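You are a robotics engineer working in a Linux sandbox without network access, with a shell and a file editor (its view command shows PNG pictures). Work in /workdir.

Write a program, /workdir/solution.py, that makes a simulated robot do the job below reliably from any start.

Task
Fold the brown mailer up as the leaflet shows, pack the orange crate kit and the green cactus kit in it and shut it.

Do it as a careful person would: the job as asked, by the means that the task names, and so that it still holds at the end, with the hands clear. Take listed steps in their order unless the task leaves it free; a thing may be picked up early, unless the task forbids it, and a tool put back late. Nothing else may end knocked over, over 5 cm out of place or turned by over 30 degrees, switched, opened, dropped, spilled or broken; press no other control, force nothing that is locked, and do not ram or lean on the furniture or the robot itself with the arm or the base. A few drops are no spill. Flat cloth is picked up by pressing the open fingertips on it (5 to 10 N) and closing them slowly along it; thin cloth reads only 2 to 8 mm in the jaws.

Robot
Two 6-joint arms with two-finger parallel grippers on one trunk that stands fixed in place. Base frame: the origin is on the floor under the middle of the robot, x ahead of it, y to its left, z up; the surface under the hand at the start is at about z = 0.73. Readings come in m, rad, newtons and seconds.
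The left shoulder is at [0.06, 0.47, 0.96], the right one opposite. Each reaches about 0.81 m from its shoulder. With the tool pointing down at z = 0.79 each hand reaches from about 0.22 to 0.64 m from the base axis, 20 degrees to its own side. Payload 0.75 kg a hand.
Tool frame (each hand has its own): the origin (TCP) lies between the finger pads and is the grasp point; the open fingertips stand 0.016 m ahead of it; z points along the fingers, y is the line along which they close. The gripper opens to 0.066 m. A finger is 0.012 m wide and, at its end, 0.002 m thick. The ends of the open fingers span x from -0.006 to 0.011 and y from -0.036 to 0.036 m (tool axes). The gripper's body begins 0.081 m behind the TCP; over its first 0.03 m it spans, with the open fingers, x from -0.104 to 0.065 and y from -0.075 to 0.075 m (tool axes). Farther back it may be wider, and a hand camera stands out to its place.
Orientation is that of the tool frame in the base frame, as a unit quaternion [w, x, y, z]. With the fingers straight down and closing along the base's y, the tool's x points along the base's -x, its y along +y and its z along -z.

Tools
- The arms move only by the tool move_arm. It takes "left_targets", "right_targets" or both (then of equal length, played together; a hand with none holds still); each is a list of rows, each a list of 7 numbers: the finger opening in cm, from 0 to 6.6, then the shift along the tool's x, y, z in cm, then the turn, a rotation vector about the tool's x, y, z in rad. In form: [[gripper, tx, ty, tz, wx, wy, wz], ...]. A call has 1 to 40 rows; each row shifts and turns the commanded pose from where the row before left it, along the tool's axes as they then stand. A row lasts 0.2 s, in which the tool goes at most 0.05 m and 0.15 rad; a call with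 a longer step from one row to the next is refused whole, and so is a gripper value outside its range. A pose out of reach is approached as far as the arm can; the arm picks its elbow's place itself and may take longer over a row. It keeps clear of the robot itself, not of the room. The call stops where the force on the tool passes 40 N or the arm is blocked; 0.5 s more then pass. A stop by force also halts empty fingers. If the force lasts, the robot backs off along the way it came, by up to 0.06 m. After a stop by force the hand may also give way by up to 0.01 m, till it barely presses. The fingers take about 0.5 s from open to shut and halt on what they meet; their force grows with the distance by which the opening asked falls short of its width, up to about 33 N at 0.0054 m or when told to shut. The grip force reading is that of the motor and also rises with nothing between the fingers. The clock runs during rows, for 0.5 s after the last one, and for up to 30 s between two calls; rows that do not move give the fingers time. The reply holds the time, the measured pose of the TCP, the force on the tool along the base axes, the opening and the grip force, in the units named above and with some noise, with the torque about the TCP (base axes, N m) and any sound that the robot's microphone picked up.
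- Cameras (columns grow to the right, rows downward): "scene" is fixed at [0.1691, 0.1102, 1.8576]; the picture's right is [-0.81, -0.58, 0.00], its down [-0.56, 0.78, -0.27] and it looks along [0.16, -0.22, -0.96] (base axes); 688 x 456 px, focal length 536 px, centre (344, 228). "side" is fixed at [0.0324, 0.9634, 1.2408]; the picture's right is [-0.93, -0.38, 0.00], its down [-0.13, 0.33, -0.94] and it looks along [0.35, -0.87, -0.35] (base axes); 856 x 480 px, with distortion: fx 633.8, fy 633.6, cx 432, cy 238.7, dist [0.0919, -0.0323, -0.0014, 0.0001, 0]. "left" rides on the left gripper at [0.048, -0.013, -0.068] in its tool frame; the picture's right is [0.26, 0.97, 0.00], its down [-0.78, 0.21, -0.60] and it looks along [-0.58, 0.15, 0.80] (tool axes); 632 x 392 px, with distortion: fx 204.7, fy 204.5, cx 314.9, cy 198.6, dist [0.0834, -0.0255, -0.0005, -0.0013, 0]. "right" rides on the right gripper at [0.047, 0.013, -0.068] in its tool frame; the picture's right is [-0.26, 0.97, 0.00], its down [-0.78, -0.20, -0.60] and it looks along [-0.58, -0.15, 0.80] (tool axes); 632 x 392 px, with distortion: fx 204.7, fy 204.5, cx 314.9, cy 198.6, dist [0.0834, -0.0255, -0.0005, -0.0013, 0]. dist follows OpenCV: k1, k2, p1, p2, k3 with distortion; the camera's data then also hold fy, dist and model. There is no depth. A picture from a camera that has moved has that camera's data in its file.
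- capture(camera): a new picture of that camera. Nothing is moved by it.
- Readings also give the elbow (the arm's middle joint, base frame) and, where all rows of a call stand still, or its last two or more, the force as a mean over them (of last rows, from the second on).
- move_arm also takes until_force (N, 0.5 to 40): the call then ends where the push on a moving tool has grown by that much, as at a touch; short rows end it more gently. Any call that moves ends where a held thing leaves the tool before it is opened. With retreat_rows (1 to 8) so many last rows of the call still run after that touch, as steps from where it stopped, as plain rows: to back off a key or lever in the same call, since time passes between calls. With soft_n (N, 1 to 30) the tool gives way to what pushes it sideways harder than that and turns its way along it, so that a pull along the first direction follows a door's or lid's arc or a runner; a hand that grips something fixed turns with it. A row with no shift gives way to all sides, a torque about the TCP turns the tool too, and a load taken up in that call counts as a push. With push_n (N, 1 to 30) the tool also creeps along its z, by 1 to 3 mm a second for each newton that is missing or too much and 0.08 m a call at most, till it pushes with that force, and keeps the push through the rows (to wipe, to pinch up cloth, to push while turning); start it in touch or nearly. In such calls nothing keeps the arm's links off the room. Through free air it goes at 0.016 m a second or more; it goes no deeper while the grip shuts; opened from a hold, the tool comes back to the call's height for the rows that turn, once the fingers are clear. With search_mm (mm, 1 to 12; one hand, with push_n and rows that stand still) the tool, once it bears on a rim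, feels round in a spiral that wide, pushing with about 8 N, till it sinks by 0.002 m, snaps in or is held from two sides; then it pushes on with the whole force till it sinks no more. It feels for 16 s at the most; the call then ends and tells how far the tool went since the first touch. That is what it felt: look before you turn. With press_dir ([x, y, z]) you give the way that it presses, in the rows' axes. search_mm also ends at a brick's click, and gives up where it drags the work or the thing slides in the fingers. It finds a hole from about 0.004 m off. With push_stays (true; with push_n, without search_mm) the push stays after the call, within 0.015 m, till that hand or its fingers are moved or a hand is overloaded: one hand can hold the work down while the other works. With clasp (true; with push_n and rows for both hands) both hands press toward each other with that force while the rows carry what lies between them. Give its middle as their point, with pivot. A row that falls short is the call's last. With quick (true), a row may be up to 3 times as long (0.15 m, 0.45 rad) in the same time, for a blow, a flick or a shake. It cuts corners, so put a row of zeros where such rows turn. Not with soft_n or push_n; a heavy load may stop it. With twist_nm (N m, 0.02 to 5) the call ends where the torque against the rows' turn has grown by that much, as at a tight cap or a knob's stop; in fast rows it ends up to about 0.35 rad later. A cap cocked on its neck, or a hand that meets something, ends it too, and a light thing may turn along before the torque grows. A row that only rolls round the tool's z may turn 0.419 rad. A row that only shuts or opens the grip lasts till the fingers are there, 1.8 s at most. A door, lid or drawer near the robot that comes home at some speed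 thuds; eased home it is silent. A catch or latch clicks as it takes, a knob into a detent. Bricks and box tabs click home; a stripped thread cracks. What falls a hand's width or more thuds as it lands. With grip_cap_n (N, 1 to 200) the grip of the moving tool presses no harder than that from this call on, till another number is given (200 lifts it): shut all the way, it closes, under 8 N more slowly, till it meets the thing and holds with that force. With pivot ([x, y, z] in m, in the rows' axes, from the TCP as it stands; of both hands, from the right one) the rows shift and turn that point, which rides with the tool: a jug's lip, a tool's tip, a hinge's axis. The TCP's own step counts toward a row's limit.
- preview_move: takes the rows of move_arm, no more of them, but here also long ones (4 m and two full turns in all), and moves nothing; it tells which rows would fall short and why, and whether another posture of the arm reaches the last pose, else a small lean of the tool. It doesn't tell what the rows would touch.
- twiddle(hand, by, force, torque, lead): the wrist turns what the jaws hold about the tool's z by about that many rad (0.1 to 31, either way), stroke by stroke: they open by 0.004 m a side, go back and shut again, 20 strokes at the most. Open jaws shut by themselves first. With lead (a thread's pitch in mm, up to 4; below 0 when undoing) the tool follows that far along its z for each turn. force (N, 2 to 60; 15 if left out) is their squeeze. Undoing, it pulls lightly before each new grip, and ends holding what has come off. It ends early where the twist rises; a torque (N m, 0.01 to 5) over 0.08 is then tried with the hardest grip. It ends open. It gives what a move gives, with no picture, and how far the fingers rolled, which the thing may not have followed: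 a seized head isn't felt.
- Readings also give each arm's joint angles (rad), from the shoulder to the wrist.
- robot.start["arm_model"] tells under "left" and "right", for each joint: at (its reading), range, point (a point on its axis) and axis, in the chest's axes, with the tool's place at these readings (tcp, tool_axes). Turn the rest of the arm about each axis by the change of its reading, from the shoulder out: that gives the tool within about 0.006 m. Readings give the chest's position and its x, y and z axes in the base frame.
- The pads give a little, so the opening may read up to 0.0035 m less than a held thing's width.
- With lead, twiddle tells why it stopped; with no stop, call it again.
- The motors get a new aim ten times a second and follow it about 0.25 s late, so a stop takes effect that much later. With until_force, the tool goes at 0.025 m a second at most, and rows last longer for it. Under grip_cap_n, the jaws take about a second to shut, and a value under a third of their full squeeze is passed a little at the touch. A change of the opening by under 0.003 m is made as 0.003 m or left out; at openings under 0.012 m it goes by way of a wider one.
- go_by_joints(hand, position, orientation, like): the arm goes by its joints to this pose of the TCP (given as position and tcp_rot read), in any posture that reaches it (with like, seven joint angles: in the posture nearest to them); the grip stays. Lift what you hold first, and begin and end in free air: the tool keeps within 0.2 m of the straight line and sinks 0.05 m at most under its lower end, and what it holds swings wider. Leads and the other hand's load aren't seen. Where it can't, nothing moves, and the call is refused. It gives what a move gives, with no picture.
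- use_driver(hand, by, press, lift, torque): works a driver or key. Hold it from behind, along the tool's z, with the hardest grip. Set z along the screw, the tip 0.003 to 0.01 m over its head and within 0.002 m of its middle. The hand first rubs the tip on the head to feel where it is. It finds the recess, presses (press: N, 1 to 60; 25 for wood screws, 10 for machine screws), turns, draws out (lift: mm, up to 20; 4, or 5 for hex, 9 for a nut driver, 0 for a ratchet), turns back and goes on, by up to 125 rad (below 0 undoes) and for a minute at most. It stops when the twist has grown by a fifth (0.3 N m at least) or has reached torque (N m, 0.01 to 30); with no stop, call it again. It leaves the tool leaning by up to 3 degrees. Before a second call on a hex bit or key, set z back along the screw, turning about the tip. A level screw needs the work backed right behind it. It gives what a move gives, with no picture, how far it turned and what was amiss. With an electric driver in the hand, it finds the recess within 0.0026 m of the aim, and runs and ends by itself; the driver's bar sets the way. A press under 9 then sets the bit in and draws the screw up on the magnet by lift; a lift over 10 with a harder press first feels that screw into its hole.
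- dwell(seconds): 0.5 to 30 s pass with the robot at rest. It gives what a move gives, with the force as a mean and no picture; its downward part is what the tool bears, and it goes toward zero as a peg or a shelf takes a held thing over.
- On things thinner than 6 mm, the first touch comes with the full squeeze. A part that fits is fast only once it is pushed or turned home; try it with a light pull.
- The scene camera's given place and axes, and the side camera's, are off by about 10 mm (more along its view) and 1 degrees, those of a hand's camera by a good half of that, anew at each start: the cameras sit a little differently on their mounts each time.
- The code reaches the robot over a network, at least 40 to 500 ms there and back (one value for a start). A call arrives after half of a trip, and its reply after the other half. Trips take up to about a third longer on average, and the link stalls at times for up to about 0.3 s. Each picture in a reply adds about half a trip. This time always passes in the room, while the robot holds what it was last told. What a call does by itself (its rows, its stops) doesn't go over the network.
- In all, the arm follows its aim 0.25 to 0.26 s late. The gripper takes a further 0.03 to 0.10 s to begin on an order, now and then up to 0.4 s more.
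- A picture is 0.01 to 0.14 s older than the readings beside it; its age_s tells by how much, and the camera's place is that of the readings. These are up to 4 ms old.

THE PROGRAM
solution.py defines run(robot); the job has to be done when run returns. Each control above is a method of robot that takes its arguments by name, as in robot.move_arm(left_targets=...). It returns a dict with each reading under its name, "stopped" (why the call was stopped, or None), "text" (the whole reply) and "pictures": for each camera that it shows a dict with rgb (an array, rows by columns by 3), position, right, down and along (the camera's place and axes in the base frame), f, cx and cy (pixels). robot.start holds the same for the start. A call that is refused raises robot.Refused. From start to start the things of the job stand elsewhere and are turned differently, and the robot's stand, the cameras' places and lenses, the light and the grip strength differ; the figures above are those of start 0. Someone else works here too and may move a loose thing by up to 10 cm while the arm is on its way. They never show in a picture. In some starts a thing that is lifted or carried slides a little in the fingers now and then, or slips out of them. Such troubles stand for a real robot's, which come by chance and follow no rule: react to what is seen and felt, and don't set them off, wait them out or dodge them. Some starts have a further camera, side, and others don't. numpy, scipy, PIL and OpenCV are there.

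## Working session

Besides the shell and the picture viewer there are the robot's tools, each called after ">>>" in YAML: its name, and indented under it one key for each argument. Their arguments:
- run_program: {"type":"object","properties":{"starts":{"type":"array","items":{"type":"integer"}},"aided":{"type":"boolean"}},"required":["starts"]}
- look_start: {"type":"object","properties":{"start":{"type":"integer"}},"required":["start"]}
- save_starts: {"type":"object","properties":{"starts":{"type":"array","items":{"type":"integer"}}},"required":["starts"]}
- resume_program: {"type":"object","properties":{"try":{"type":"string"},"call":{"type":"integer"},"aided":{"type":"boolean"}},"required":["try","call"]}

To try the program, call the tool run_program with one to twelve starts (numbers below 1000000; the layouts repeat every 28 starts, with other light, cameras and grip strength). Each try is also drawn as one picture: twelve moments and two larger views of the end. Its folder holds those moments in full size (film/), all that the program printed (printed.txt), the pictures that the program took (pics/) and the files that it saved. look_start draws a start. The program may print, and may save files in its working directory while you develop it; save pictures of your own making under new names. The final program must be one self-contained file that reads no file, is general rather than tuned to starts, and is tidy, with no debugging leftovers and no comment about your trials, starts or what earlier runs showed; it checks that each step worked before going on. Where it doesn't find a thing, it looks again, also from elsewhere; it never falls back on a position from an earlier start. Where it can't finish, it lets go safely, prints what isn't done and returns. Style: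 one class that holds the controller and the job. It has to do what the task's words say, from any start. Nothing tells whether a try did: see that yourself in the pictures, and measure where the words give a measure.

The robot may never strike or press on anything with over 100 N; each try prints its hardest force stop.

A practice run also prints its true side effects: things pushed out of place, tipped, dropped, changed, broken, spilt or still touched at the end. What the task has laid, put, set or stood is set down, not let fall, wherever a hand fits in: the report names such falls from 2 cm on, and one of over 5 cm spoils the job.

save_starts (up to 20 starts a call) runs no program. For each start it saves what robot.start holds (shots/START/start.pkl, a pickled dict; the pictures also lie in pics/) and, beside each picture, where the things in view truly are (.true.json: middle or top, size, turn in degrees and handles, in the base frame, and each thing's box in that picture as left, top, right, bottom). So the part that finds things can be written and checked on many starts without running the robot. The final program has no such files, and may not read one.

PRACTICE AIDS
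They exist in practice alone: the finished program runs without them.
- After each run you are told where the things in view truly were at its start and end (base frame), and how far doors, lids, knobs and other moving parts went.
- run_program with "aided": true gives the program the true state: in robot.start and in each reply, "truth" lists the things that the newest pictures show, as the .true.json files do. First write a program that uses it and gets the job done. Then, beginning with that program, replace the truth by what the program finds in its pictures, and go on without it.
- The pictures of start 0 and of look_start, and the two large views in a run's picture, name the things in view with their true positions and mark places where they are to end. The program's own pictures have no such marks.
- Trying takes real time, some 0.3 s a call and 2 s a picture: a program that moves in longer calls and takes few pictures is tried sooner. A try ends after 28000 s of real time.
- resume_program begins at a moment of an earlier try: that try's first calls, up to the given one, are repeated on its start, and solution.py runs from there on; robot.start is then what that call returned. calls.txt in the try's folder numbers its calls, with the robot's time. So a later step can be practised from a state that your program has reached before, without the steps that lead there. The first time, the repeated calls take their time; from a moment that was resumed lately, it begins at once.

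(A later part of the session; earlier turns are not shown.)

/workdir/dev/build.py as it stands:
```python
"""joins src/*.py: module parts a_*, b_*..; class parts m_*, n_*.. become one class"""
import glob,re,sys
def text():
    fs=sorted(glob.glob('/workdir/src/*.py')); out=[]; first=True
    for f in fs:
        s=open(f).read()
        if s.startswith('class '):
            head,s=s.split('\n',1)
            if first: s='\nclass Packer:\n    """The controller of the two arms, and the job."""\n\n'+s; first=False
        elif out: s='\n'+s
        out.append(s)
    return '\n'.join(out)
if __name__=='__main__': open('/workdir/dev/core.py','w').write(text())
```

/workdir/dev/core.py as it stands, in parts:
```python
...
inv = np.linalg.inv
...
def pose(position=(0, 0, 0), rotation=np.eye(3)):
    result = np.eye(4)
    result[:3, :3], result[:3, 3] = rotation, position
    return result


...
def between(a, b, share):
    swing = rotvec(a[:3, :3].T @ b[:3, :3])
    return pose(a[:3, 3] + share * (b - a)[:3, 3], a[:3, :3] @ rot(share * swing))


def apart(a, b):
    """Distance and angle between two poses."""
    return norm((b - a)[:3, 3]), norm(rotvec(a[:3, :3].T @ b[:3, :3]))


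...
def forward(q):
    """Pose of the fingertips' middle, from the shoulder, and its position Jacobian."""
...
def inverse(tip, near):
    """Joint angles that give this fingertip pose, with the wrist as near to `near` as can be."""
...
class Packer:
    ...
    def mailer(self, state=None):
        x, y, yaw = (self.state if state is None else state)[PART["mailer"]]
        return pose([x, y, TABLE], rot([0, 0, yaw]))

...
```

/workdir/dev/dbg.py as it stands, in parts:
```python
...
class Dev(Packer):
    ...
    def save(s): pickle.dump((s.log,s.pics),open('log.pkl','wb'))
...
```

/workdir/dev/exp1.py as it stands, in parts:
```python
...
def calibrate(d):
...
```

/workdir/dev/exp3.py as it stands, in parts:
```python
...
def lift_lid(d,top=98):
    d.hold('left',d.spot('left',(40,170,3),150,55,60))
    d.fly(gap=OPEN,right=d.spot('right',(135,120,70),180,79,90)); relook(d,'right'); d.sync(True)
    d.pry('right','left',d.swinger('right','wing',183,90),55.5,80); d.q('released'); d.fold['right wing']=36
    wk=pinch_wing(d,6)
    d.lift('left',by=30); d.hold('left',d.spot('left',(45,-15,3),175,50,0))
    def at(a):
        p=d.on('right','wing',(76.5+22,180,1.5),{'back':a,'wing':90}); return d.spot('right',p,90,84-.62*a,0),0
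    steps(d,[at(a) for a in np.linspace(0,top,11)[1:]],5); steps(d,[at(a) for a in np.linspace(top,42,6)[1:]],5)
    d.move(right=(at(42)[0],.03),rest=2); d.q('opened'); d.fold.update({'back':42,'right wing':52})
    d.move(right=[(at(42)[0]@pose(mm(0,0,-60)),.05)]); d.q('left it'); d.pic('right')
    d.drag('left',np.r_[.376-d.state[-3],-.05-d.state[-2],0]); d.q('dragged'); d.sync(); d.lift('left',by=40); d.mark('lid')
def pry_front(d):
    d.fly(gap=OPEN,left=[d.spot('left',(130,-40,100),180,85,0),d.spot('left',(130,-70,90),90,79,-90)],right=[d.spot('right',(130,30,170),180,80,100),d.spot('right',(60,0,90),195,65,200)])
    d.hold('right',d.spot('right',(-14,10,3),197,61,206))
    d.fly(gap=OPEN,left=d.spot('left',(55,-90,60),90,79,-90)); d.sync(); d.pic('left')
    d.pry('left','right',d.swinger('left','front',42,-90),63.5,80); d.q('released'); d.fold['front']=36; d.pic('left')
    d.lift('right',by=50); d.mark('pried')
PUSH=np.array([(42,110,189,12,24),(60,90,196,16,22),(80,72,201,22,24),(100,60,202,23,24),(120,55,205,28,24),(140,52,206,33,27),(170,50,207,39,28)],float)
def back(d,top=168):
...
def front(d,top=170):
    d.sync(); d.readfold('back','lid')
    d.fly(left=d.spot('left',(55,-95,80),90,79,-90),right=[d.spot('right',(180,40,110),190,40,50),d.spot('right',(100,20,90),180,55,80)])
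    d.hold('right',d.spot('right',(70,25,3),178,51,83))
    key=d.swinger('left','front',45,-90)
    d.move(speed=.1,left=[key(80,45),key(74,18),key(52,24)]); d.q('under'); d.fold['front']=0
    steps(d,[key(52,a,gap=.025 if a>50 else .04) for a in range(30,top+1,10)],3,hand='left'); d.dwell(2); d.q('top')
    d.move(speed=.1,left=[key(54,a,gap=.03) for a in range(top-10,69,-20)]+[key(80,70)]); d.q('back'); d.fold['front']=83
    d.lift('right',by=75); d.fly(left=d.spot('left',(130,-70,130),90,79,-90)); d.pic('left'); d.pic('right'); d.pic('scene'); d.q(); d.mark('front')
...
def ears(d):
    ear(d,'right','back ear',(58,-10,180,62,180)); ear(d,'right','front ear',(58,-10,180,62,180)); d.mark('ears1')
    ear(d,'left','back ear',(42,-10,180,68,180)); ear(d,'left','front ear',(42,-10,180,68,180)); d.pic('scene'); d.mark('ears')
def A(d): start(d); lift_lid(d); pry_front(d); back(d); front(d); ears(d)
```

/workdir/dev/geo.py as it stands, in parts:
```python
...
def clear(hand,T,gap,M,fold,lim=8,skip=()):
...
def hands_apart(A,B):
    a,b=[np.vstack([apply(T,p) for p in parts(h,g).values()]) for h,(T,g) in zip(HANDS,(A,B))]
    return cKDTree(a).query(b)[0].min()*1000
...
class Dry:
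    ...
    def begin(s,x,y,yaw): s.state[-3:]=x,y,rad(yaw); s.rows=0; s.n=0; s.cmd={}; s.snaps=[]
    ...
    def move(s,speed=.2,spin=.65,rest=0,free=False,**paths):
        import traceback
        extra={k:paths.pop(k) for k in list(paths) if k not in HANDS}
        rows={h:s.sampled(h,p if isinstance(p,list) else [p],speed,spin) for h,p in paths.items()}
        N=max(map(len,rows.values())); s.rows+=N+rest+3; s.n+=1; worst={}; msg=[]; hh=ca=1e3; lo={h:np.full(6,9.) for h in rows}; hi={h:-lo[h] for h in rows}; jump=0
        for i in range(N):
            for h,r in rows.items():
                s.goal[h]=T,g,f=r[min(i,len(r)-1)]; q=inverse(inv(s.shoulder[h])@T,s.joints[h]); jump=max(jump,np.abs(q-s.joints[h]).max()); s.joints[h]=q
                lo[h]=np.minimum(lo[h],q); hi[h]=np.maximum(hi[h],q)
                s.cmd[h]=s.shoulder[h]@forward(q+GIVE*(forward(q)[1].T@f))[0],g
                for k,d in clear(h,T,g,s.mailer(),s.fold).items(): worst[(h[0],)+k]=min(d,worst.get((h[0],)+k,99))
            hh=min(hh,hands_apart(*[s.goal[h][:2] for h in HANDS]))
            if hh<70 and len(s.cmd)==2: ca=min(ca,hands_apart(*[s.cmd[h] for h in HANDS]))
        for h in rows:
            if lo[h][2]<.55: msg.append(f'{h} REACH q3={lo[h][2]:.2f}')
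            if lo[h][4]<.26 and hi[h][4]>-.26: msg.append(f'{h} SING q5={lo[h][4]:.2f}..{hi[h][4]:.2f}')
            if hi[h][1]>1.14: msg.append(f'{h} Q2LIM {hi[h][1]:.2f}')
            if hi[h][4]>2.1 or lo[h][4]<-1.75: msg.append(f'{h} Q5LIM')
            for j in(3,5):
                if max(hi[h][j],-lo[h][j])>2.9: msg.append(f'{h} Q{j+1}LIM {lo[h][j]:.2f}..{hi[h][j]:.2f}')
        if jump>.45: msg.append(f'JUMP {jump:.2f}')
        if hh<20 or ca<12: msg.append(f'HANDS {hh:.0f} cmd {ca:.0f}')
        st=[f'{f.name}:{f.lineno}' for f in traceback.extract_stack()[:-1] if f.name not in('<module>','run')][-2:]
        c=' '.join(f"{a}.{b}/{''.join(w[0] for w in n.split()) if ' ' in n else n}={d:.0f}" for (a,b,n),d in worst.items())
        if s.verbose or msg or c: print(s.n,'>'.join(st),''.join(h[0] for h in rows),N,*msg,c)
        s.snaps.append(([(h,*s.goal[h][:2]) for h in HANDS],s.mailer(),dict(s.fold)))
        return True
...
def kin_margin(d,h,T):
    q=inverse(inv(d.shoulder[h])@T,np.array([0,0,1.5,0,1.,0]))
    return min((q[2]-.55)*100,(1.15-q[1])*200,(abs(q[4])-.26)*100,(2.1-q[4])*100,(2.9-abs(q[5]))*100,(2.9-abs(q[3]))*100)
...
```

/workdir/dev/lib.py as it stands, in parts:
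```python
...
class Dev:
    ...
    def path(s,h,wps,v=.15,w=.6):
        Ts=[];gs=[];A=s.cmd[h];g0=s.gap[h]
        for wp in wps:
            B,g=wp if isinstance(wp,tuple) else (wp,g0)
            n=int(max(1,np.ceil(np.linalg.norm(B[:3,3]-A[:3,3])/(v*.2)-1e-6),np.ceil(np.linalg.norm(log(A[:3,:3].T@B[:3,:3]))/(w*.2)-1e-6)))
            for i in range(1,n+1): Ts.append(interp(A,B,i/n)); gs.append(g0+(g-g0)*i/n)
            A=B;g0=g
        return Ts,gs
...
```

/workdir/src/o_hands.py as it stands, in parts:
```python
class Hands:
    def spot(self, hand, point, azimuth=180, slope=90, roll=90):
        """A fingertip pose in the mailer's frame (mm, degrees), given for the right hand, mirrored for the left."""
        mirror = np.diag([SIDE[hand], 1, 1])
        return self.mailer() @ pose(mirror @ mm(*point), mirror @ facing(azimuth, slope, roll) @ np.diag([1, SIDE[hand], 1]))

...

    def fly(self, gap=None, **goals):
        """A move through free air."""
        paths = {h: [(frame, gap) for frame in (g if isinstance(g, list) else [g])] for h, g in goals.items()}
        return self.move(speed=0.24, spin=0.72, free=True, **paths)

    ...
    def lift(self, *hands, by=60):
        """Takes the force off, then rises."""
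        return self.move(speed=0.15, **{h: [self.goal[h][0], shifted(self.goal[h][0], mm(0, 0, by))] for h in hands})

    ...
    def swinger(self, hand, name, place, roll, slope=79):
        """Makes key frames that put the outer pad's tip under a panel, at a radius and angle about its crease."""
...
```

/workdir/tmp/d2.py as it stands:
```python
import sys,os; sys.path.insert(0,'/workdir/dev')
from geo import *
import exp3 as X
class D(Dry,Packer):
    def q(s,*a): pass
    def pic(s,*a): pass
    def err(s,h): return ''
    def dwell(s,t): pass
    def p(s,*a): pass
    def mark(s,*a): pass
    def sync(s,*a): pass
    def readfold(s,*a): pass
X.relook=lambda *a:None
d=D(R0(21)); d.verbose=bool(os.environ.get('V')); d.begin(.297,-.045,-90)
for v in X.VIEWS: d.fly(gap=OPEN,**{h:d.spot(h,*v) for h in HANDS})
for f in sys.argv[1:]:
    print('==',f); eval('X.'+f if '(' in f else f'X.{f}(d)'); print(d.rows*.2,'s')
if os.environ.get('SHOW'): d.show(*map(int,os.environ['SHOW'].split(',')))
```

```bash
cd /workdir; cat src/c_vision.py src/n_seeing.py; ls start0/pics; cat runs/017_start77/log.txt | cut -c1-220 | head -60
```

```text
# What the pictures have to tell: each arm's joint offsets, stand and camera mount,
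# the fixed cameras' mounts, and the mailer's x, y and yaw. With their spread at the start.
PART = {"left": slice(0, 18), "right": slice(18, 36), "scene": slice(36, 42), "side": slice(42, 48),
        "mailer": slice(48, 51)}
ARM_SPREAD = [12, 6, 6, 40, 35, 40, 5, 5, 3, 4, 4, 1, 3.5, 3.5, 6, 7, 8, 5]
SPREAD = np.array(2 * ARM_SPREAD + 2 * [10, 10, 20, 15, 15, 15] + [1, 1, 1]) / 1000


def given_pose(picture):
    u, _, v = np.linalg.svd(np.array([picture["right"], picture["down"], picture["along"]]).T)
    return pose(picture["position"], u @ v)


def pixels(picture, points):
    """Where points, given in the camera's frame, show in its picture."""
    depth = np.maximum(points[..., 2], 1e-4)
    x, y = points[..., 0] / depth, points[..., 1] / depth
    if "dist" in picture:
        k1, k2, p1, p2, k3 = picture["dist"]
        r = np.minimum(x * x + y * y, 3.6)
        scale = 1 + r * (k1 + r * (k2 + r * k3))
        x, y = x * scale + 2 * p1 * x * y + p2 * (r + 2 * x * x), y * scale + p1 * (r + 2 * y * y) + 2 * p2 * x * y
    return np.stack([picture["cx"] - 0.5 + picture["f"] * x,
                     picture["cy"] - 0.5 + picture.get("fy", picture["f"]) * y], -1)


def sample(image, at):
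    return cv2.remap(image, at.astype(np.float32), None, cv2.INTER_LINEAR, borderValue=0)


def features(rgb):
    """Pinkness, log brightness, and whether a pixel has the colour of card or wood."""
    red, green, blue = cv2.split(np.log(blur(rgb.astype(np.float32), 0.7) + 4))
    pink = red - green - 0.42 * (green - blue)
    warm = blur(red - blue, 1.5)
    brown = ((warm > 0.13) & (warm < 0.8) & (np.abs(blur(pink, 1.5)) < 0.12)).astype(np.uint8)
    square = np.ones((5, 5), np.uint8)
    brown = cv2.erode(cv2.morphologyEx(brown, cv2.MORPH_CLOSE, square), square)
    return np.dstack([pink, green, brown.astype(np.float32)])


def band(image, valid, sigma):
    """Detail of about this size, from the valid cells only."""
    fine, coarse = (blur(image * valid, s) / (blur(valid, s) + 1e-3) for s in (sigma, 3.5 * sigma))
    return fine - coarse


def search_blank(picture, seen, camera, yaws, centre, reach):
    """Best match of the flat blank on the table within reach of a place: its score, x, y and yaw."""
    step, half = 2 * CELL, 100
    span = np.arange(-half - int(reach / step), half + int(reach / step) + 1) * step
    table = np.dstack(np.meshgrid(centre[0] + span, centre[1] + span, TABLE + CARD))
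    points = apply(inv(camera), table)
    top = sample(seen, pixels(picture, points))
    valid = ((top[..., 2] > 0.99) & (points[..., 2] > 0.02)).astype(np.float32)
    layers = []
    for channel, sigma, floor in ((0, 1.5, 0.003), (1, 1.0, 0.01)):
        detail = band(top[..., channel], valid, sigma) * valid
        layers.append(detail / np.sqrt(blur(detail ** 2, 8) / (blur(valid, 8) + 1e-3) + floor ** 2))
    models = [band(t, np.ones_like(t), s) for t, s in zip(TEMPLATE, (3, 2))]
    models[1] = np.clip(models[1], -0.04, 0.04)
    local = np.dstack(np.meshgrid(*2 * [np.arange(-half, half + 1) * step]))
    best = (-np.inf,)
    for yaw in yaws:
        cells = ((local @ rot([0, 0, yaw])[:2, :2] - GRID[0, 0, :2]) / CELL).astype(np.float32)
        score = 0
        for layer, model in zip(layers, models):
            turned = sample(model, cells)
            score = score + cv2.matchTemplate(layer, turned / norm(turned), cv2.TM_CCORR)
        _, peak, _, (column, row) = cv2.minMaxLoc(score)
        best = max(best, (peak, centre[0] + span[column + half], centre[1] + span[row + half], yaw))
    return best


def fit_blank(picture, seen, start, spread, usable, scales):
    """Aligns the template with a picture, from the blank's pose `start` in the camera's frame.

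    Returns the small move (in the blank's frame) that fits best, how well the picture tells it,
    and how alike the two then are.
    """
    prior, move = inv(spread), np.zeros(6)
    for sigma in scales:
        blank = start @ nudge(move)
        points = apply(blank, GRID)
        top = sample(seen, pixels(picture, points))
        valid = ((top[..., 2] > 0.99) & (points[..., 2] > 0.02) & usable).astype(np.float32)
        eye = inv(blank)[:3, 3]
        rays = GRID - eye
        distance = norm(rays, axis=-1)
        coarseness = distance / picture["f"] * np.sqrt(distance / max(eye[2], 0.01)) / CELL
        weight = valid * blur(valid, sigma) ** 2 / (1 + (coarseness / sigma) ** 2)
        information, pull, likeness = np.zeros((6, 6)), np.zeros(6), 0
        for channel, least_gain, least_slope in ((0, 0.012, 0.016), (1, 0.5, 0.0016)):
            found, model = band(top[..., channel], valid, sigma), band(TEMPLATE[channel], valid, sigma)
            dy, dx = np.gradient(model, CELL)
            edge = (weight > 0.02) & (np.hypot(dx, dy) > least_slope / sigma / CELL)
            if edge.sum() < 50:
                continue
            w, found, model, ray = weight[edge], found[edge], model[edge], rays[edge]
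            gain = max(w @ (found * model) / (w @ model ** 2), least_gain)
            likeness += w @ (found * model) / np.sqrt((w @ model ** 2) * (w @ found ** 2)) / 2
            slope = gain * np.c_[dx[edge], dy[edge], -(dx[edge] * ray[:, 0] + dy[edge] * ray[:, 1]) / ray[:, 2]]
            jacobian = np.c_[slope, np.cross(GRID[edge], slope)]
            miss = found - gain * model
            noise = 2.25 * (w @ miss ** 2) / w.sum()
            w = w / (noise + miss ** 2) / (8 * sigma ** 2)
            information += jacobian.T @ (jacobian * w[:, None])
            pull -= jacobian.T @ (w * miss)
        move += np.linalg.solve(information + prior, pull - prior @ move)
    return move, information, likeness


TIP_CORNERS = np.array([[x, y * OPEN / 2, 0] for y in (-1, 1) for x in (-0.0048, 0.0048)])


def find_tip_corners(picture, bright, tips):
    """Pixels of the open fingertips' corners; `tips` is their expected pose in the camera's frame."""
    found, zoom, half = [], 4, 45
    for corner in TIP_CORNERS:
        at = pixels(picture, apply(tips, corner * [0, 1, 1] + mm((0, 0, 0), (1, 0, 0), (0, 0, 1))))
        span = np.arange(-half * zoom, half * zoom) / zoom
        window = np.dstack(np.meshgrid(at[0, 0] + span, at[0, 1] + span)).astype(np.float32)
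        patch = sample(bright, window)
        dark = (patch < np.mean(np.percentile(patch, [8, 75]))).astype(np.uint8)
        _, labels, sizes, _ = cv2.connectedComponentsWithStats(dark)
        finger = window[labels == 1 + np.argmax(sizes[1:, cv2.CC_STAT_AREA])]
        across, along = ((finger - at[0]) @ inv(at[1:] - at[0])).T
        found.append(finger[np.argmax(along + 0.6 * np.sign(corner[0]) * across)])
    return np.array(found)
class Seeing:
    def capture(self, camera):
        """A picture, with what is needed to place its camera."""
        picture = dict(self.robot.capture(camera=camera)["pictures"][camera], camera=camera)
        picture["given"] = given_pose(picture)
        if camera in HANDS:
            picture["joints"] = self.joints[camera]
            picture["given"] = inv(self.read_tcp(camera) @ pose(FINGERTIP)) @ picture["given"]
        picture["seen"] = features(picture["rgb"])
        return picture

    def camera_pose(self, picture, state=None):
        state = self.state if state is None else state
        camera = picture["camera"]
        if camera in HANDS:
            return self.tip(camera, picture["joints"], state) @ nudge(state[PART[camera]][12:]) @ picture["given"]
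        return picture["given"] @ nudge(state[PART[camera]])

    def mailer(self, state=None):
        x, y, yaw = (self.state if state is None else state)[PART["mailer"]]
        return pose([x, y, TABLE], rot([0, 0, yaw]))

    def derivative(self, function, *parts):
        base = function(self.state)
        jacobian = np.zeros((len(base), len(self.state)))
        for part in parts:
            for i in range(PART[part].start, PART[part].stop):
                jacobian[:, i] = (function(self.state + 1e-5 * np.eye(len(self.state))[i]) - base) / 1e-5
        return jacobian

    def correct(self, jacobian, miss, noise):
        """A Kalman step."""
        gain = self.spread @ jacobian.T @ inv(jacobian @ self.spread @ jacobian.T + noise)
        self.state = self.state + gain @ miss
        self.spread = self.spread - gain @ jacobian @ self.spread
        self.spread = (self.spread + self.spread.T) / 2

    def doubt(self, shift, degrees):
        """The mailer may have moved by about so much."""
        part = PART["mailer"]
        self.spread[part, part] += np.diag([shift, shift, rad(degrees)]) ** 2

    def find_blank(self, picture, anywhere):
        """Searches a picture for the flat blank and, if it shows, takes it to be there."""
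        x, y, yaw = self.state[PART["mailer"]]
        if anywhere:
            yaws, centre, reach = rad(np.arange(-180, 180, 3)), (0.4, -0.05), 0.4
        else:
            yaws, centre, reach = yaw + rad(np.arange(-9, 10, 1.5)), (x, y), 0.07
        return search_blank(picture, picture["seen"], self.camera_pose(picture), yaws, centre, reach)

    def measure_flat(self, picture, guess=None):
        """Learns from the panels that lie flat in a picture. Returns how well they matched."""
        def blank(state):
            return inv(self.camera_pose(picture, state)) @ self.mailer(state)

        def deviation(state):
            change = inv(expected) @ blank(state)
            return np.r_[change[:3, 3], rotvec(change[:3, :3])]

        expected = blank(self.state)
        jacobian = self.derivative(deviation, picture["camera"], "mailer")
        floor = np.diag(mm(0.4, 0.4, 0.4, 1.5, 1.5, 1.5) ** 2)
        spread = jacobian @ self.spread @ jacobian.T + floor
        start = np.zeros(6)
        if guess is not None:
            start = deviation(np.r_[self.state[:-3], guess])
        seen, usable = self.flat_only(picture, expected)
        rough = np.sqrt(spread[0, 0] + spread[1, 1]) > 0.003
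        scales = (6, 6, 4, 4, 3, 3, 2, 2, 1.4, 1, 1) if rough else (3, 2, 2, 1.4, 1, 1)
        move, information, likeness = fit_blank(picture, seen, expected @ nudge(start), spread, usable, scales)
        if likeness > 0.3:
            noise = inv(information + 1e-3 * inv(spread))
            change = nudge(start) @ nudge(move)
            miss = np.r_[change[:3, 3], rotvec(change[:3, :3])] + noise @ inv(spread) @ move
            self.correct(jacobian, miss, noise + floor)
        return likeness

    def flat_only(self, picture, blank):
        """The picture without the raised panels, and the part of the template that still holds."""
        frames = panel_frames(self.fold)
        raised = [name for name, frame in frames.items() if not np.allclose(frame, np.eye(4))]
        seen = picture["seen"].copy()
        hidden = np.zeros(seen.shape[:2], np.uint8)
        for name in raised:
            outline = corners(name)
            outline = np.vstack([np.linspace(a, b, 6) for a, b in zip(outline, np.roll(outline, -1, 0))])
            at = pixels(picture, apply(blank @ frames[name], outline))
            cv2.fillPoly(hidden, [np.clip(at, -3000, 3000).astype(np.int32)], 1)
        margin = 15 if picture["camera"] in HANDS else 7
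        seen[..., 2] *= 1 - cv2.dilate(hidden, np.ones((margin, margin), np.uint8))
        return seen, cv2.dilate(painted([PANELS[name][3] for name in raised]), np.ones((7, 7))) == 0

    def measure_fingers(self, pictures):
        """Learns the camera's mount from where the open fingertips show in its pictures."""
        picture, hand = pictures[0], pictures[0]["camera"]

        def tips(state):
            return inv(nudge(state[PART[hand]][12:]) @ picture["given"])

        def expected(state):
            return pixels(picture, apply(tips(state), TIP_CORNERS)).ravel()

        bright = np.max([p["rgb"][..., 0] for p in pictures], 0).astype(np.float32)
        miss = find_tip_corners(picture, bright, tips(self.state)).ravel() - expected(self.state)
        jacobian, noise = self.derivative(expected, hand), 0.8 ** 2 * np.eye(8)
        if miss @ inv(jacobian @ self.spread @ jacobian.T + noise) @ miss < 60:
            self.correct(jacobian, miss, noise)
        return miss
000_left.json
000_left.png
000_right.json
000_right.png
000_scene.json
000_scene.png
000_side.json
000_side.png
calib [48.3 72.5 33.8 39.2 43.8 51.5 46.1 55.9 43.  58.7 58.1 60.5] [  294.9   -47.1 -1634.2]
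calib [48.4 72.4 34.1 39.3 43.8 51.5 46.1 56.  43.9 58.9 58.2 60.5] [  295.1   -47.3 -1634.6]
CHECKPOINT cal call 25 clock 23.9
28 35s held | 0.297 -0.045 0.731 -93.0 0 
29 37s dragged | 0.338 -0.03 0.731 -95.0 0 
relook 0.47 [336.5 -32.3 -94.9]
34 42s  | 0.338 -0.03 0.732 -95.0 0 
37 47s pressed | 0.338 -0.03 0.732 -95.0 0 
      l e[2.  0.9 1.5] r[0.1 0.3 0.2] F[ 5.   7.7 18.1] | r e[-0.9  2.5  2.3] r[-0.1  0.   0.2] F[ -6.  -18.7  11.4]
38 50s pried | 0.338 -0.03 0.732 -95.0 0 rlw=75
      l e[1.8 1.  1.9] r[-0.1  0.7  0.2] F[-2.5  3.9 20.3] | r e[-1.  -3.3 -3.4] r[-0.4  1.   0. ] F[-11.1 -10.9  10. ]
39 52s released | 0.338 -0.03 0.732 -95.0 0 rlw=36
40 54s under | 0.338 -0.03 0.732 -95.0 0 rlw=37
41 56s pinched g2.0 f23.9 | 0.338 -0.03 0.732 -95.0 0 rlw=91
45 65s  r e[ 4.9 -6.3 -4.4] r[-0.2  0.6 -1. ] F[ 9.9  7.8 -6.4] g2.0 | 0.337 -0.032 0.731 -96.0 0 bw=26 lid=6 rlw=89
46 67s  r e[ 4.2 -5.8  1.5] r[ 0.2  0.1 -1.2] F[2.3 0.6 3.3] g2.0 | 0.337 -0.032 0.731 -97.0 0 bw=57 lid=3 rlw=89
47 69s  r e[ 3.3 -5.   0.1] r[ 0.   0.1 -0.7] F[-7.3 -9.6  3.5] g2.0 | 0.338 -0.032 0.731 -96.0 0 bw=21 lid=4 rlw=90
48 70s opened | 0.338 -0.033 0.731 -96.0 0 bw=22 lid=2 rlw=75
49 71s left it | 0.338 -0.033 0.731 -96.0 0 bw=21 rlw=52
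51 73s dragged | 0.4 -0.044 0.731 -94.0 0 bw=22 rlw=51
CHECKPOINT lid call 52 clock 74.6
   TEXT left hand out of reach, approached as far as the arm can: row 3 (row 3: joint 2 at its end (1 is at the shoulder); short by 0.009 m and 0.0 rad)
60 88s pressed | 0.417 -0.045 0.731 -91.0 0 bw=26 lid=1
      l e[-29.7 -13.1  -4.6] r[ 0.7  0.7 -3.4] F[ 9.9 -0.8  0.9] | r e[18.7 -7.2  3. ] r[ 0.6 -0.4 -2.3] F[-8.9 -0.8  2.4]
61 91s pried | 0.419 -0.045 0.732 -90.0 0 bw=26 lid=1
      l e[-18.6  -9.3  -2.2] r[ 0.   0.4 -2.2] F[-8.4  9.9  1.6] | r e[  0.4  -8.7 -11.7] r[-1.2  0.8 -1.4] F[-5.7 -7.1  2.2]
62 93s released | 0.419 -0.045 0.732 -90.0 0 bw=26 lid=1
CHECKPOINT pried call 63 clock 92.8
70 103s  | 0.419 -0.045 0.731 -90.0 0 bw=26 lid=1 rlw=51
71 105s under | 0.419 -0.045 0.731 -90.0 0 bw=26 lid=1 rlw=51
72 108s pinched g2.0 f24.6 | 0.419 -0.045 0.731 -90.0 0 bw=23 lid=4 rlw=89 tf=4
73 110s  r e[ 0.2 -4.9 -9. ] r[ 0.2  0.7 -0.7] F[11.3  7.8 -5. ] g2.0 | 0.417 -0.047 0.732 -92.0 0 bw=51 lid=1 rlw=89 tf=1
74 112s  r e[  5.9 -13.8  -6.9] r[-0.3  0.3 -2.3] F[ 9.7  5.4 -8.2] g2.0 | 0.41 -0.051 0.732 -96.0 0 bw=70 lid=-1 rlw=86 tf=1
75 114s  r e[ 13.4 -13.2   6.1] r[-0.  -1.7 -3. ] F[ 4.7 -3.2 10. ] g2.0 | 0.408 -0.051 0.731 -98.0 0 bw=83 lid=3 rlw=86 tf=1
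76 116s  r e[ 9.7 -8.1  6.5] r[ 0.2 -1.7 -2.2] F[ 2.2 -2.8  9.4] g2.4 | 0.408 -0.051 0.731 -98.0 0 bw=86 lid=44 rlw=88 tf=1
77 118s top | 0.408 -0.051 0.731 -98.0 0 bw=86 lid=44 rlw=88 tf=1
79 121s  r e[ -4.1  -2.2 -14.2] r[-0.3  1.1 -0.6] F[ -0.7  -0.2 -10.8] g2.0 | 0.417 -0.047 0.733 -92.0 1 bw=76 fw=1 lfe=1 low=1 lid=30 rlw=88 tf=1
80 123s  r e[-14.    4.  -11.8] r[-0.4  1.3  0.2] F[-11.   -7.   -2.2] g2.0 | 0.423 -0.044 0.734 -89.0 2 bw=59 fw=2 lfe=1 low=2 lid=26 rlw=90 tf=1
81 125s opened | 0.423 -0.044 0.731 -89.0 0 bw=60 fw=1 lfe=1 low=1 lid=24 rlw=74 tf=1
82 126s left it | 0.423 -0.044 0.731 -89.0 0 bw=43 fw=1 lfe=1 low=1 lid=21 rlw=52 tf=1
CHECKPOINT back call 84 clock 126.4
89 138s under | 0.423 -0.044 0.731 -89.0 0 bw=43 fw=1 lfe=1 low=1 lid=21
90 139s  r e[-2.8 -0.3 -0.3] r[ 0.   0.2 -0.5] F[-0.9  0.3 -4.7] g40.5 | 0.423 -0.044 0.731 -89.0 0 bw=43 fw=1 lfe=1 low=1 lid=21
91 140s  r e[-2.4 -1.6 -0.4] r[ 0.   0.2 -0.4] F[-5.5 -7.3  2.5] g25.5 | 0.423 -0.044 0.731 -89.0 0 bw=43 fw=1 lfe=1 low=1 lid=21
92 142s  r e[-1.9 -1.6 -1.5] r[-0.2  0.2 -0.6] F[-6.4 -7.2  2.5] g25.5 | 0.423 -0.044 0.731 -89.0 0 bw=43 fw=1 lfe=1 low=1
93 143s  r e[ 0.4  1.  -1.3] r[ 0.4  0.2 -0.3] F[-6.9 -7.6  1.8] g25.5 | 0.423 -0.044 0.731 -89.0 0 bw=43 fw=1 lfe=1 low=1
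94 144s  r e[-0.7  2.9 -2.3] r[ 0.5  0.3 -0.3] F[-7.3 -6.9  2.8] g25.5 | 0.423 -0.044 0.731 -89.0 0 bw=43 fw=1 lfe=1 low=1
95 147s top | 0.423 -0.044 0.731 -89.0 0 bw=43 fw=1 lfe=1 low=1
96 149s back | 0.423 -0.044 0.731 -89.0 0 bw=43 fw=1 lfe=1 low=1 lid=21
99 150s  | 0.423 -0.044 0.731 -89.0 0 bw=43 fw=1 lfe=1 low=1 lid=21
CHECKPOINT front call 99 clock 150.1
```

```bash
cd /workdir; python3 - <<'E'
import re
p='src/o_hands.py'; s=open(p).read()
s=s.replace('''        paths = {h: [(frame, gap) for frame in (g if isinstance(g, list) else [g])] for h, g in goals.items()}
        return''','''        paths = {h: [(frame, gap) for frame in self.route(h, g if isinstance(g, list) else [g])]
                 for h, g in goals.items()}
        return''')
s=s.replace('''    def fly(self''','''    def route(self, hand, frames):
        """These poses, with more between them so that the wrist takes wide turns the way that its joints allow."""
        last, q = self.goal[hand][0], self.planned[hand]
        for frame in frames:
            end = inverse(inv(self.shoulder[hand]) @ frame, q)
            if apart(last, frame)[1] > 1.5:
                for share in (1 / 3, 2 / 3):
                    yield pose(between(last, frame, share)[:3, 3], forward(q + share * (end - q))[0][:3, :3])
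            yield frame
            last, q = frame, end

    def fly(self''')
open(p,'w').write(s)
p='dev/geo.py'; s=open(p).read()
s=s.replace("s.joints[h]=q\n","s.joints[h]=s.planned[h]=q\n"); open(p,'w').write(s)
p='dev/exp3.py'; s=open(p).read()
s=s.replace("(-14,10,3),197,61,206","(-2,14,3),197,61,206").replace("np.r_[.376-d.state[-3]","np.r_[.38-d.state[-3]")
s=s.replace("    d.lift('right',by=50); d.mark('pried')","    d.fly(left=d.spot('left',(100,-90,90),90,79,-90)); d.lift('right',by=50); d.mark('pried')")
s=s.replace("(42,110,189,12,24)","(42,104,189,14,24)").replace("d.swinger('left','front',45,-90)","d.swinger('left','front',55,-90)")
s=s.replace("(42,-10,180,68,180)","(38,-14,180,72,180)").replace("(58,-10,180,62,180)","(58,-10,180,58,180)")
open(p,'w').write(s)
E
python3 dev/build.py; time python3 tmp/d2.py A
```

```text
== A
20 lift_lid:12>pinch_wing:13 r 6 r.f-/rw=2
21 lift_lid:12>pinch_wing:15 r 7 r.f+/rw=-1 r.f-/rw=-1
25 lift_lid:16>steps:8 r 10 r.f+/rw=-1 r.f-/rw=-1
37 pry_front:24>pry:620 l 5 l.rail/plate=11
38 pry_front:24>pry:626 lr 3 HANDS 37 cmd 2 
39 pry_front:24>pry:628 lr 13 HANDS 29 cmd 2 
47 A:63>back:35 r 6 right Q2LIM 1.14 r.f+/lid=3 r.f+/rw=3
60 A:63>front:44 l 6 l.f-/front=-1
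65 front:45>steps:8 l 3 HANDS 18 cmd 26 
66 A:63>front:46 l 7 HANDS 18 cmd 31 
67 front:47>lift:586 r 5 r.d405/rw=2
73 ear:56>fly:577 r 4 r.d405/rw=-0
74 ear:57>steps:8 r 4 r.d405/rw=-0
76 ear:57>steps:8 r 3 r.rail/rw=-0
77 ear:57>steps:8 r 3 r.rail/rw=-0
78 ears:61>ear:58 r 5 r.rail/rw=-1
89 ear:57>steps:8 r 3 r.d405/rw=7
96 ear:55>hold:582 r 5 r.rail/rw=-0
99 ear:57>steps:8 l 3 l.rail/lw=7
100 ear:57>steps:8 l 3 l.rail/lw=6
101 ear:57>steps:8 l 3 HANDS 4 cmd 23 
102 ears:62>ear:58 l 5 HANDS 12 cmd 31 l.rail/lw=7
104 ear:59>lift:586 r 5 r.rail/rw=-0
108 ear:55>hold:582 r 5 r.rail/rw=-0
113 ear:57>steps:8 l 3 l.d405/lw=2
114 ears:62>ear:58 l 5 l.d405/lw=3
116 ear:59>lift:586 r 5 r.rail/rw=-0
190.4 s
real	0m9.230s
user	0m9.352s
sys	0m0.044s
```

```bash
cd /workdir; cat > tmp/g2.py <<'E'
exec(open('tmp/d2.py').read().split('for f in sys.argv')[0])
d.begin(.38,-.05,-90); d.fold={'back':42,'right wing':52}
for place,sl in((42,79),(55,79),(62,79)):
    key=d.swinger('left','front',place,-90,sl)
    def cmd(h,k):
        q=inverse(inv(d.shoulder[h])@k[0],np.array([0,0,1.5,0,1.,0])); return d.shoulder[h]@forward(q+GIVE*(forward(q)[1].T@k[2]))[0],k[1]
    ks=[key(63.5,a,0,9) for a in(0,20,40,60,80)]
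    for H in((-2,14,197,61,206),(10,14,197,61,206),(10,14,190,55,190),(20,10,185,55,180),(0,5,185,50,180),(0,5,185,50,90),(0,0,190,50,200)):
        T=d.spot('right',(*H[:2],3),*H[2:])
        print(place,H,[round(hands_apart(cmd('left',k),cmd('right',(T,0,np.array([0,0,-16])-.8*k[2]*[1,1,0])))) for k in ks],round(kin_margin(d,'right',T)),{k:round(v) for k,v in clear('right',T,0,d.mailer(),d.fold).items()})
E
python3 tmp/g2.py
```

```text
42 (-2, 14, 197, 61, 206) [2, 3, 12, 22, 30] 49 {}
42 (10, 14, 197, 61, 206) [1, 2, 14, 22, 31] 48 {('rail', 'right wing'): 4}
42 (10, 14, 190, 55, 190) [10, 20, 29, 34, 37] 40 {('rail', 'right wing'): 2}
42 (20, 10, 185, 55, 180) [16, 30, 39, 44, 45] 32 {}
42 (0, 5, 185, 50, 180) [14, 26, 35, 42, 43] 34 {('d405', 'right outer'): 6, ('d405', 'right top'): 6}
42 (0, 5, 185, 50, 90) [2, 2, 14, 24, 29] 34 {('d405', 'lid'): 3, ('d405', 'right wing'): -1}
42 (0, 0, 190, 50, 200) [8, 18, 28, 34, 36] 40 {('d405', 'right outer'): 5, ('d405', 'right top'): 5}
55 (-2, 14, 197, 61, 206) [1, 1, 16, 24, 32] 49 {}
55 (10, 14, 197, 61, 206) [2, 5, 16, 26, 31] 48 {('rail', 'right wing'): 4}
55 (10, 14, 190, 55, 190) [21, 31, 39, 44, 47] 40 {('rail', 'right wing'): 2}
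55 (20, 10, 185, 55, 180) [16, 32, 46, 55, 56] 32 {}
55 (0, 5, 185, 50, 180) [17, 34, 45, 52, 54] 34 {('d405', 'right outer'): 6, ('d405', 'right top'): 6}
55 (0, 5, 185, 50, 90) [1, 2, 15, 24, 29] 34 {('d405', 'lid'): 3, ('d405', 'right wing'): -1}
55 (0, 0, 190, 50, 200) [16, 26, 34, 40, 43] 40 {('d405', 'right outer'): 5, ('d405', 'right top'): 5}
62 (-2, 14, 197, 61, 206) [2, 2, 16, 27, 32] 49 {}
62 (10, 14, 197, 61, 206) [5, 12, 20, 29, 33] 48 {('rail', 'right wing'): 4}
62 (10, 14, 190, 55, 190) [25, 36, 45, 50, 53] 40 {('rail', 'right wing'): 2}
62 (20, 10, 185, 55, 180) [16, 33, 47, 57, 62] 32 {}
62 (0, 5, 185, 50, 180) [18, 34, 48, 57, 59] 34 {('d405', 'right outer'): 6, ('d405', 'right top'): 6}
62 (0, 5, 185, 50, 90) [2, 4, 15, 24, 29] 34 {('d405', 'lid'): 3, ('d405', 'right wing'): -1}
62 (0, 0, 190, 50, 200) [21, 31, 39, 44, 47] 40 {('d405', 'right outer'): 5, ('d405', 'right top'): 5}
```

```bash
cd /workdir; python3 - <<'E'
p='dev/exp3.py'; s=open(p).read()
s=s.replace("(-2,14,3),197,61,206","(4,8,3),186,52,183").replace("d.spot('right',(60,0,90),195,65,200)","d.spot('right',(60,0,90),190,60,180)")
open(p,'w').write(s)
E
python3 tmp/d2.py A | head -12
cat > solution.py <<'E'
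import sys; sys.path.insert(0,'/workdir/dev')
from dbg import *
import exp3 as X
def run(robot):
    d=Dev(robot)
    try: X.calibrate(d); d.mark('cal'); X.A(d)
    finally: d.save()
E
```

```text
== A
20 lift_lid:12>pinch_wing:13 r 6 r.f-/rw=2
21 lift_lid:12>pinch_wing:15 r 7 r.f+/rw=-1 r.f-/rw=-1
25 lift_lid:16>steps:8 r 10 r.f+/rw=-1 r.f-/rw=-1
37 pry_front:24>pry:620 l 5 l.rail/plate=11
38 pry_front:24>pry:626 lr 3 HANDS 25 cmd 11 
47 A:63>back:35 r 6 right Q2LIM 1.14 r.f+/lid=3 r.f+/rw=3
60 A:63>front:44 l 6 l.f-/front=-1
65 front:45>steps:8 l 3 HANDS 18 cmd 26 
66 A:63>front:46 l 7 HANDS 18 cmd 31 
67 front:47>lift:586 r 5 r.d405/rw=2
73 ear:56>fly:577 r 4 r.d405/rw=-0
```

>>> run_program:
  starts: [49,77]
  aided: true

```text
start 49: the program ran to its end; ended at 244 s after 163 calls; force stops 2, the hardest at 40 N; side effects: none; picture: runs/019_start49/film.png
truly, at the start (base frame, m): brown mailer middle [0.297, -0.045, 0.731], turned -93.0 degrees; orange crate kit middle [0.491, 0.193, 0.738], turned -96.0 degrees; brown mailer inside top [0.301, -0.046, 0.733], turned -93.0 degrees; green cactus kit middle [0.346, 0.296, 0.739], turned -103.0 degrees; pink-potted cactus middle [0.43, 0.365, 0.753], turned -81.0 degrees; blue-potted cactus middle [0.49, 0.365, 0.745], turned -63.0 degrees; yellow-potted cactus middle [0.49, 0.425, 0.747], turned -72.0 degrees; red-potted cactus middle [0.43, 0.425, 0.745], turned -90.0 degrees; white-potted cactus middle [0.55, 0.365, 0.749], turned -45.0 degrees; black-potted cactus middle [0.55, 0.425, 0.753], turned -54.0 degrees; bare slate base middle [0.487, 0.55, 0.738], turned -90.0 degrees; brown mailer front wall middle [0.209, -0.04, 0.731], turned to 0.0 degrees (shut 90.0, open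 0.0); brown mailer right outer wall middle [0.29, -0.165, 0.731], turned to -0.0 degrees (shut 90.0, open 0.0); brown mailer back wall middle [0.385, -0.051, 0.731], turned to -0.0 degrees (shut 90.0, open 0.0); brown mailer right front ear middle [0.204, -0.15, 0.731], turned to -0.0 degrees (shut 90.0, open 0.0); brown mailer right wall top middle [0.288, -0.2, 0.731], turned to 0.0 degrees (shut 90.0, open 0.0)
truly, at the end (base frame, m): brown mailer middle [0.402, -0.038, 0.731], turned -92.0 degrees; orange crate kit middle [0.491, 0.193, 0.738], turned -96.0 degrees; brown mailer inside top [0.406, -0.038, 0.733], turned -92.0 degrees; green cactus kit middle [0.346, 0.296, 0.739], turned -103.0 degrees; brown mailer right back ear middle [0.452, -0.126, 0.771], turned to 87.0 degrees (shut 90.0, open 0.0); brown mailer left back ear middle [0.459, 0.053, 0.77], turned to 71.7 degrees (shut 90.0, open 0.0); brown mailer left wall top middle [0.406, 0.117, 0.732], turned to -0.1 degrees (shut 90.0, open 0.0); brown mailer left outer wall middle [0.405, 0.082, 0.732], turned to 0.0 degrees (shut 90.0, open 0.0); brown mailer right outer wall middle [0.398, -0.158, 0.732], turned to 0.1 degrees (shut 90.0, open 0.0); brown mailer back wall middle [0.476, -0.04, 0.758], turned to 55.3 degrees (shut 90.0, open 0.0); brown mailer left inner wall middle [0.407, 0.151, 0.732], turned to -0.0 degrees (shut 90.0, open 0.0); brown mailer front wall middle [0.314, -0.035, 0.732], turned to 1.1 degrees (shut 90.0, open 0.0); brown mailer right front ear middle [0.312, -0.145, 0.732], turned to 0.5 degrees (shut 90.0, open 0.0); brown mailer right lid wing middle [0.519, -0.129, 0.836], turned to 64.4 degrees (shut 90.0, open 0.0); brown mailer left front ear middle [0.319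, 0.075, 0.732], turned to 0.3 degrees (shut 90.0, open 0.0); brown mailer right wall top middle [0.397, -0.193, 0.732], turned to -0.0 degrees (shut 90.0, open 0.0)
truly, parts that move: brown mailer front wall turns from 90 (shut) to 0 (open) degrees: 0 at the start, 0 to 1.3 on the way, 1.1 at the end; brown mailer right outer wall turns from 90 (shut) to 0 (open) degrees: -0 at the start, -0 to 0.4 on the way, 0.1 at the end; brown mailer back wall turns from 90 (shut) to 0 (open) degrees: -0 at the start, -0.1 to 137.7 on the way, 55.3 at the end; brown mailer right front ear turns from 90 (shut) to 0 (open) degrees: -0 at the start, -0 to 0.6 on the way, 0.5 at the end; brown mailer right wall top turns from 90 (shut) to 0 (open) degrees: 0 at the start, -0.1 to 0 on the way, -0 at the end; brown mailer left outer wall turns from 90 (shut) to 0 (open) degrees: -0 at the start, -0 to 0.4 on the way, 0 at the end; brown mailer left wall top turns from 90 (shut) to 0 (open) degrees: 0 at the start, -0.1 to 0 on the way, -0.1 at the end; brown mailer right inner wall turns from 90 (shut) to 0 (open) degrees: 0 at the start, -0.1 to 0 on the way, -0.1 at the end

start 77: the program ran to its end; ended at 238 s after 163 calls; force stops 1, the hardest at 40 N; side effects: none; picture: runs/019_start77/film.png
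truly, at the start (base frame, m): brown mailer middle [0.297, -0.045, 0.731], turned -93.0 degrees; orange crate kit middle [0.491, 0.193, 0.738], turned -96.0 degrees; brown mailer inside top [0.301, -0.046, 0.733], turned -93.0 degrees; green cactus kit middle [0.346, 0.296, 0.739], turned -103.0 degrees; brown mailer front wall middle [0.209, -0.04, 0.731], turned to 0.0 degrees (shut 90.0, open 0.0); brown mailer back wall middle [0.385, -0.051, 0.731], turned to -0.0 degrees (shut 90.0, open 0.0); brown mailer left outer wall middle [0.304, 0.074, 0.731], turned to -0.0 degrees (shut 90.0, open 0.0); brown mailer right outer wall middle [0.29, -0.165, 0.731], turned to -0.0 degrees (shut 90.0, open 0.0); brown mailer left front ear middle [0.217, 0.07, 0.731], turned to -0.0 degrees (shut 90.0, open 0.0); brown mailer right front ear middle [0.204, -0.15, 0.731], turned to -0.0 degrees (shut 90.0, open 0.0); brown mailer left inner wall middle [0.308, 0.143, 0.731], turned to 0.0 degrees (shut 90.0, open 0.0); brown mailer left back ear middle [0.39, 0.059, 0.731], turned to 0.0 degrees (shut 90.0, open 0.0); brown mailer right back ear middle [0.377, -0.16, 0.731], turned to 0.0 degrees (shut 90.0, open 0.0); brown mailer left wall top middle [0.306, 0.109, 0.731], turned to 0.0 degrees (shut 90.0, open 0.0); brown mailer right wall top middle [0.288, -0.2, 0.731], turned to 0.0 degrees (shut 90.0, open 0.0); brown mailer lid middle [0.471, -0.056, 0.731], turned to -0.0 degrees (shut 90.0, open 0.0)
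truly, at the end (base frame, m): brown mailer middle [0.417, -0.042, 0.731], turned -90.0 degrees; orange crate kit middle [0.499, 0.194, 0.738], turned -89.0 degrees; brown mailer inside top [0.421, -0.042, 0.733], turned -90.0 degrees; green cactus kit middle [0.346, 0.296, 0.739], turned -103.0 degrees; brown mailer right back ear middle [0.468, -0.129, 0.77], turned to 85.4 degrees (shut 90.0, open 0.0); brown mailer left back ear middle [0.471, 0.052, 0.769], turned to 69.2 degrees (shut 90.0, open 0.0); brown mailer left wall top middle [0.419, 0.113, 0.732], turned to -0.1 degrees (shut 90.0, open 0.0); brown mailer left outer wall middle [0.418, 0.078, 0.732], turned to 0.1 degrees (shut 90.0, open 0.0); brown mailer back wall middle [0.491, -0.042, 0.758], turned to 58.1 degrees (shut 90.0, open 0.0); brown mailer right outer wall middle [0.417, -0.162, 0.732], turned to 0.1 degrees (shut 90.0, open 0.0); brown mailer left inner wall middle [0.419, 0.148, 0.732], turned to -0.1 degrees (shut 90.0, open 0.0); brown mailer front wall middle [0.33, -0.041, 0.732], turned to 0.1 degrees (shut 90.0, open 0.0); brown mailer right lid wing middle [0.532, -0.13, 0.838], turned to 63.0 degrees (shut 90.0, open 0.0); brown mailer left front ear middle [0.332, 0.069, 0.732], turned to 0.3 degrees (shut 90.0, open 0.0); brown mailer right front ear middle [0.33, -0.151, 0.732], turned to 0.5 degrees (shut 90.0, open 0.0); brown mailer right wall top middle [0.416, -0.196, 0.732], turned to -0.0 degrees (shut 90.0, open 0.0)
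truly, parts that move: brown mailer front wall turns from 90 (shut) to 0 (open) degrees: 0 at the start, 0 to 0.2 on the way, 0.1 at the end; brown mailer back wall turns from 90 (shut) to 0 (open) degrees: -0 at the start, -0.1 to 139.3 on the way, 58.1 at the end; brown mailer left outer wall turns from 90 (shut) to 0 (open) degrees: -0 at the start, -0 to 0.3 on the way, 0.1 at the end; brown mailer right outer wall turns from 90 (shut) to 0 (open) degrees: -0 at the start, -0 to 0.3 on the way, 0.1 at the end; brown mailer left front ear turns from 90 (shut) to 0 (open) degrees: -0 at the start, -0 to 0.3 on the way, 0.3 at the end; brown mailer right front ear turns from 90 (shut) to 0 (open) degrees: -0 at the start, -0 to 0.5 on the way, 0.5 at the end; brown mailer left inner wall turns from 90 (shut) to 0 (open) degrees: 0 at the start, -0.2 to 0 on the way, -0.1 at the end; brown mailer left back ear turns from 90 (shut) to 0 (open) degrees: 0 at the start, -8.9 to 154.9 on the way, 69.2 at the end
```

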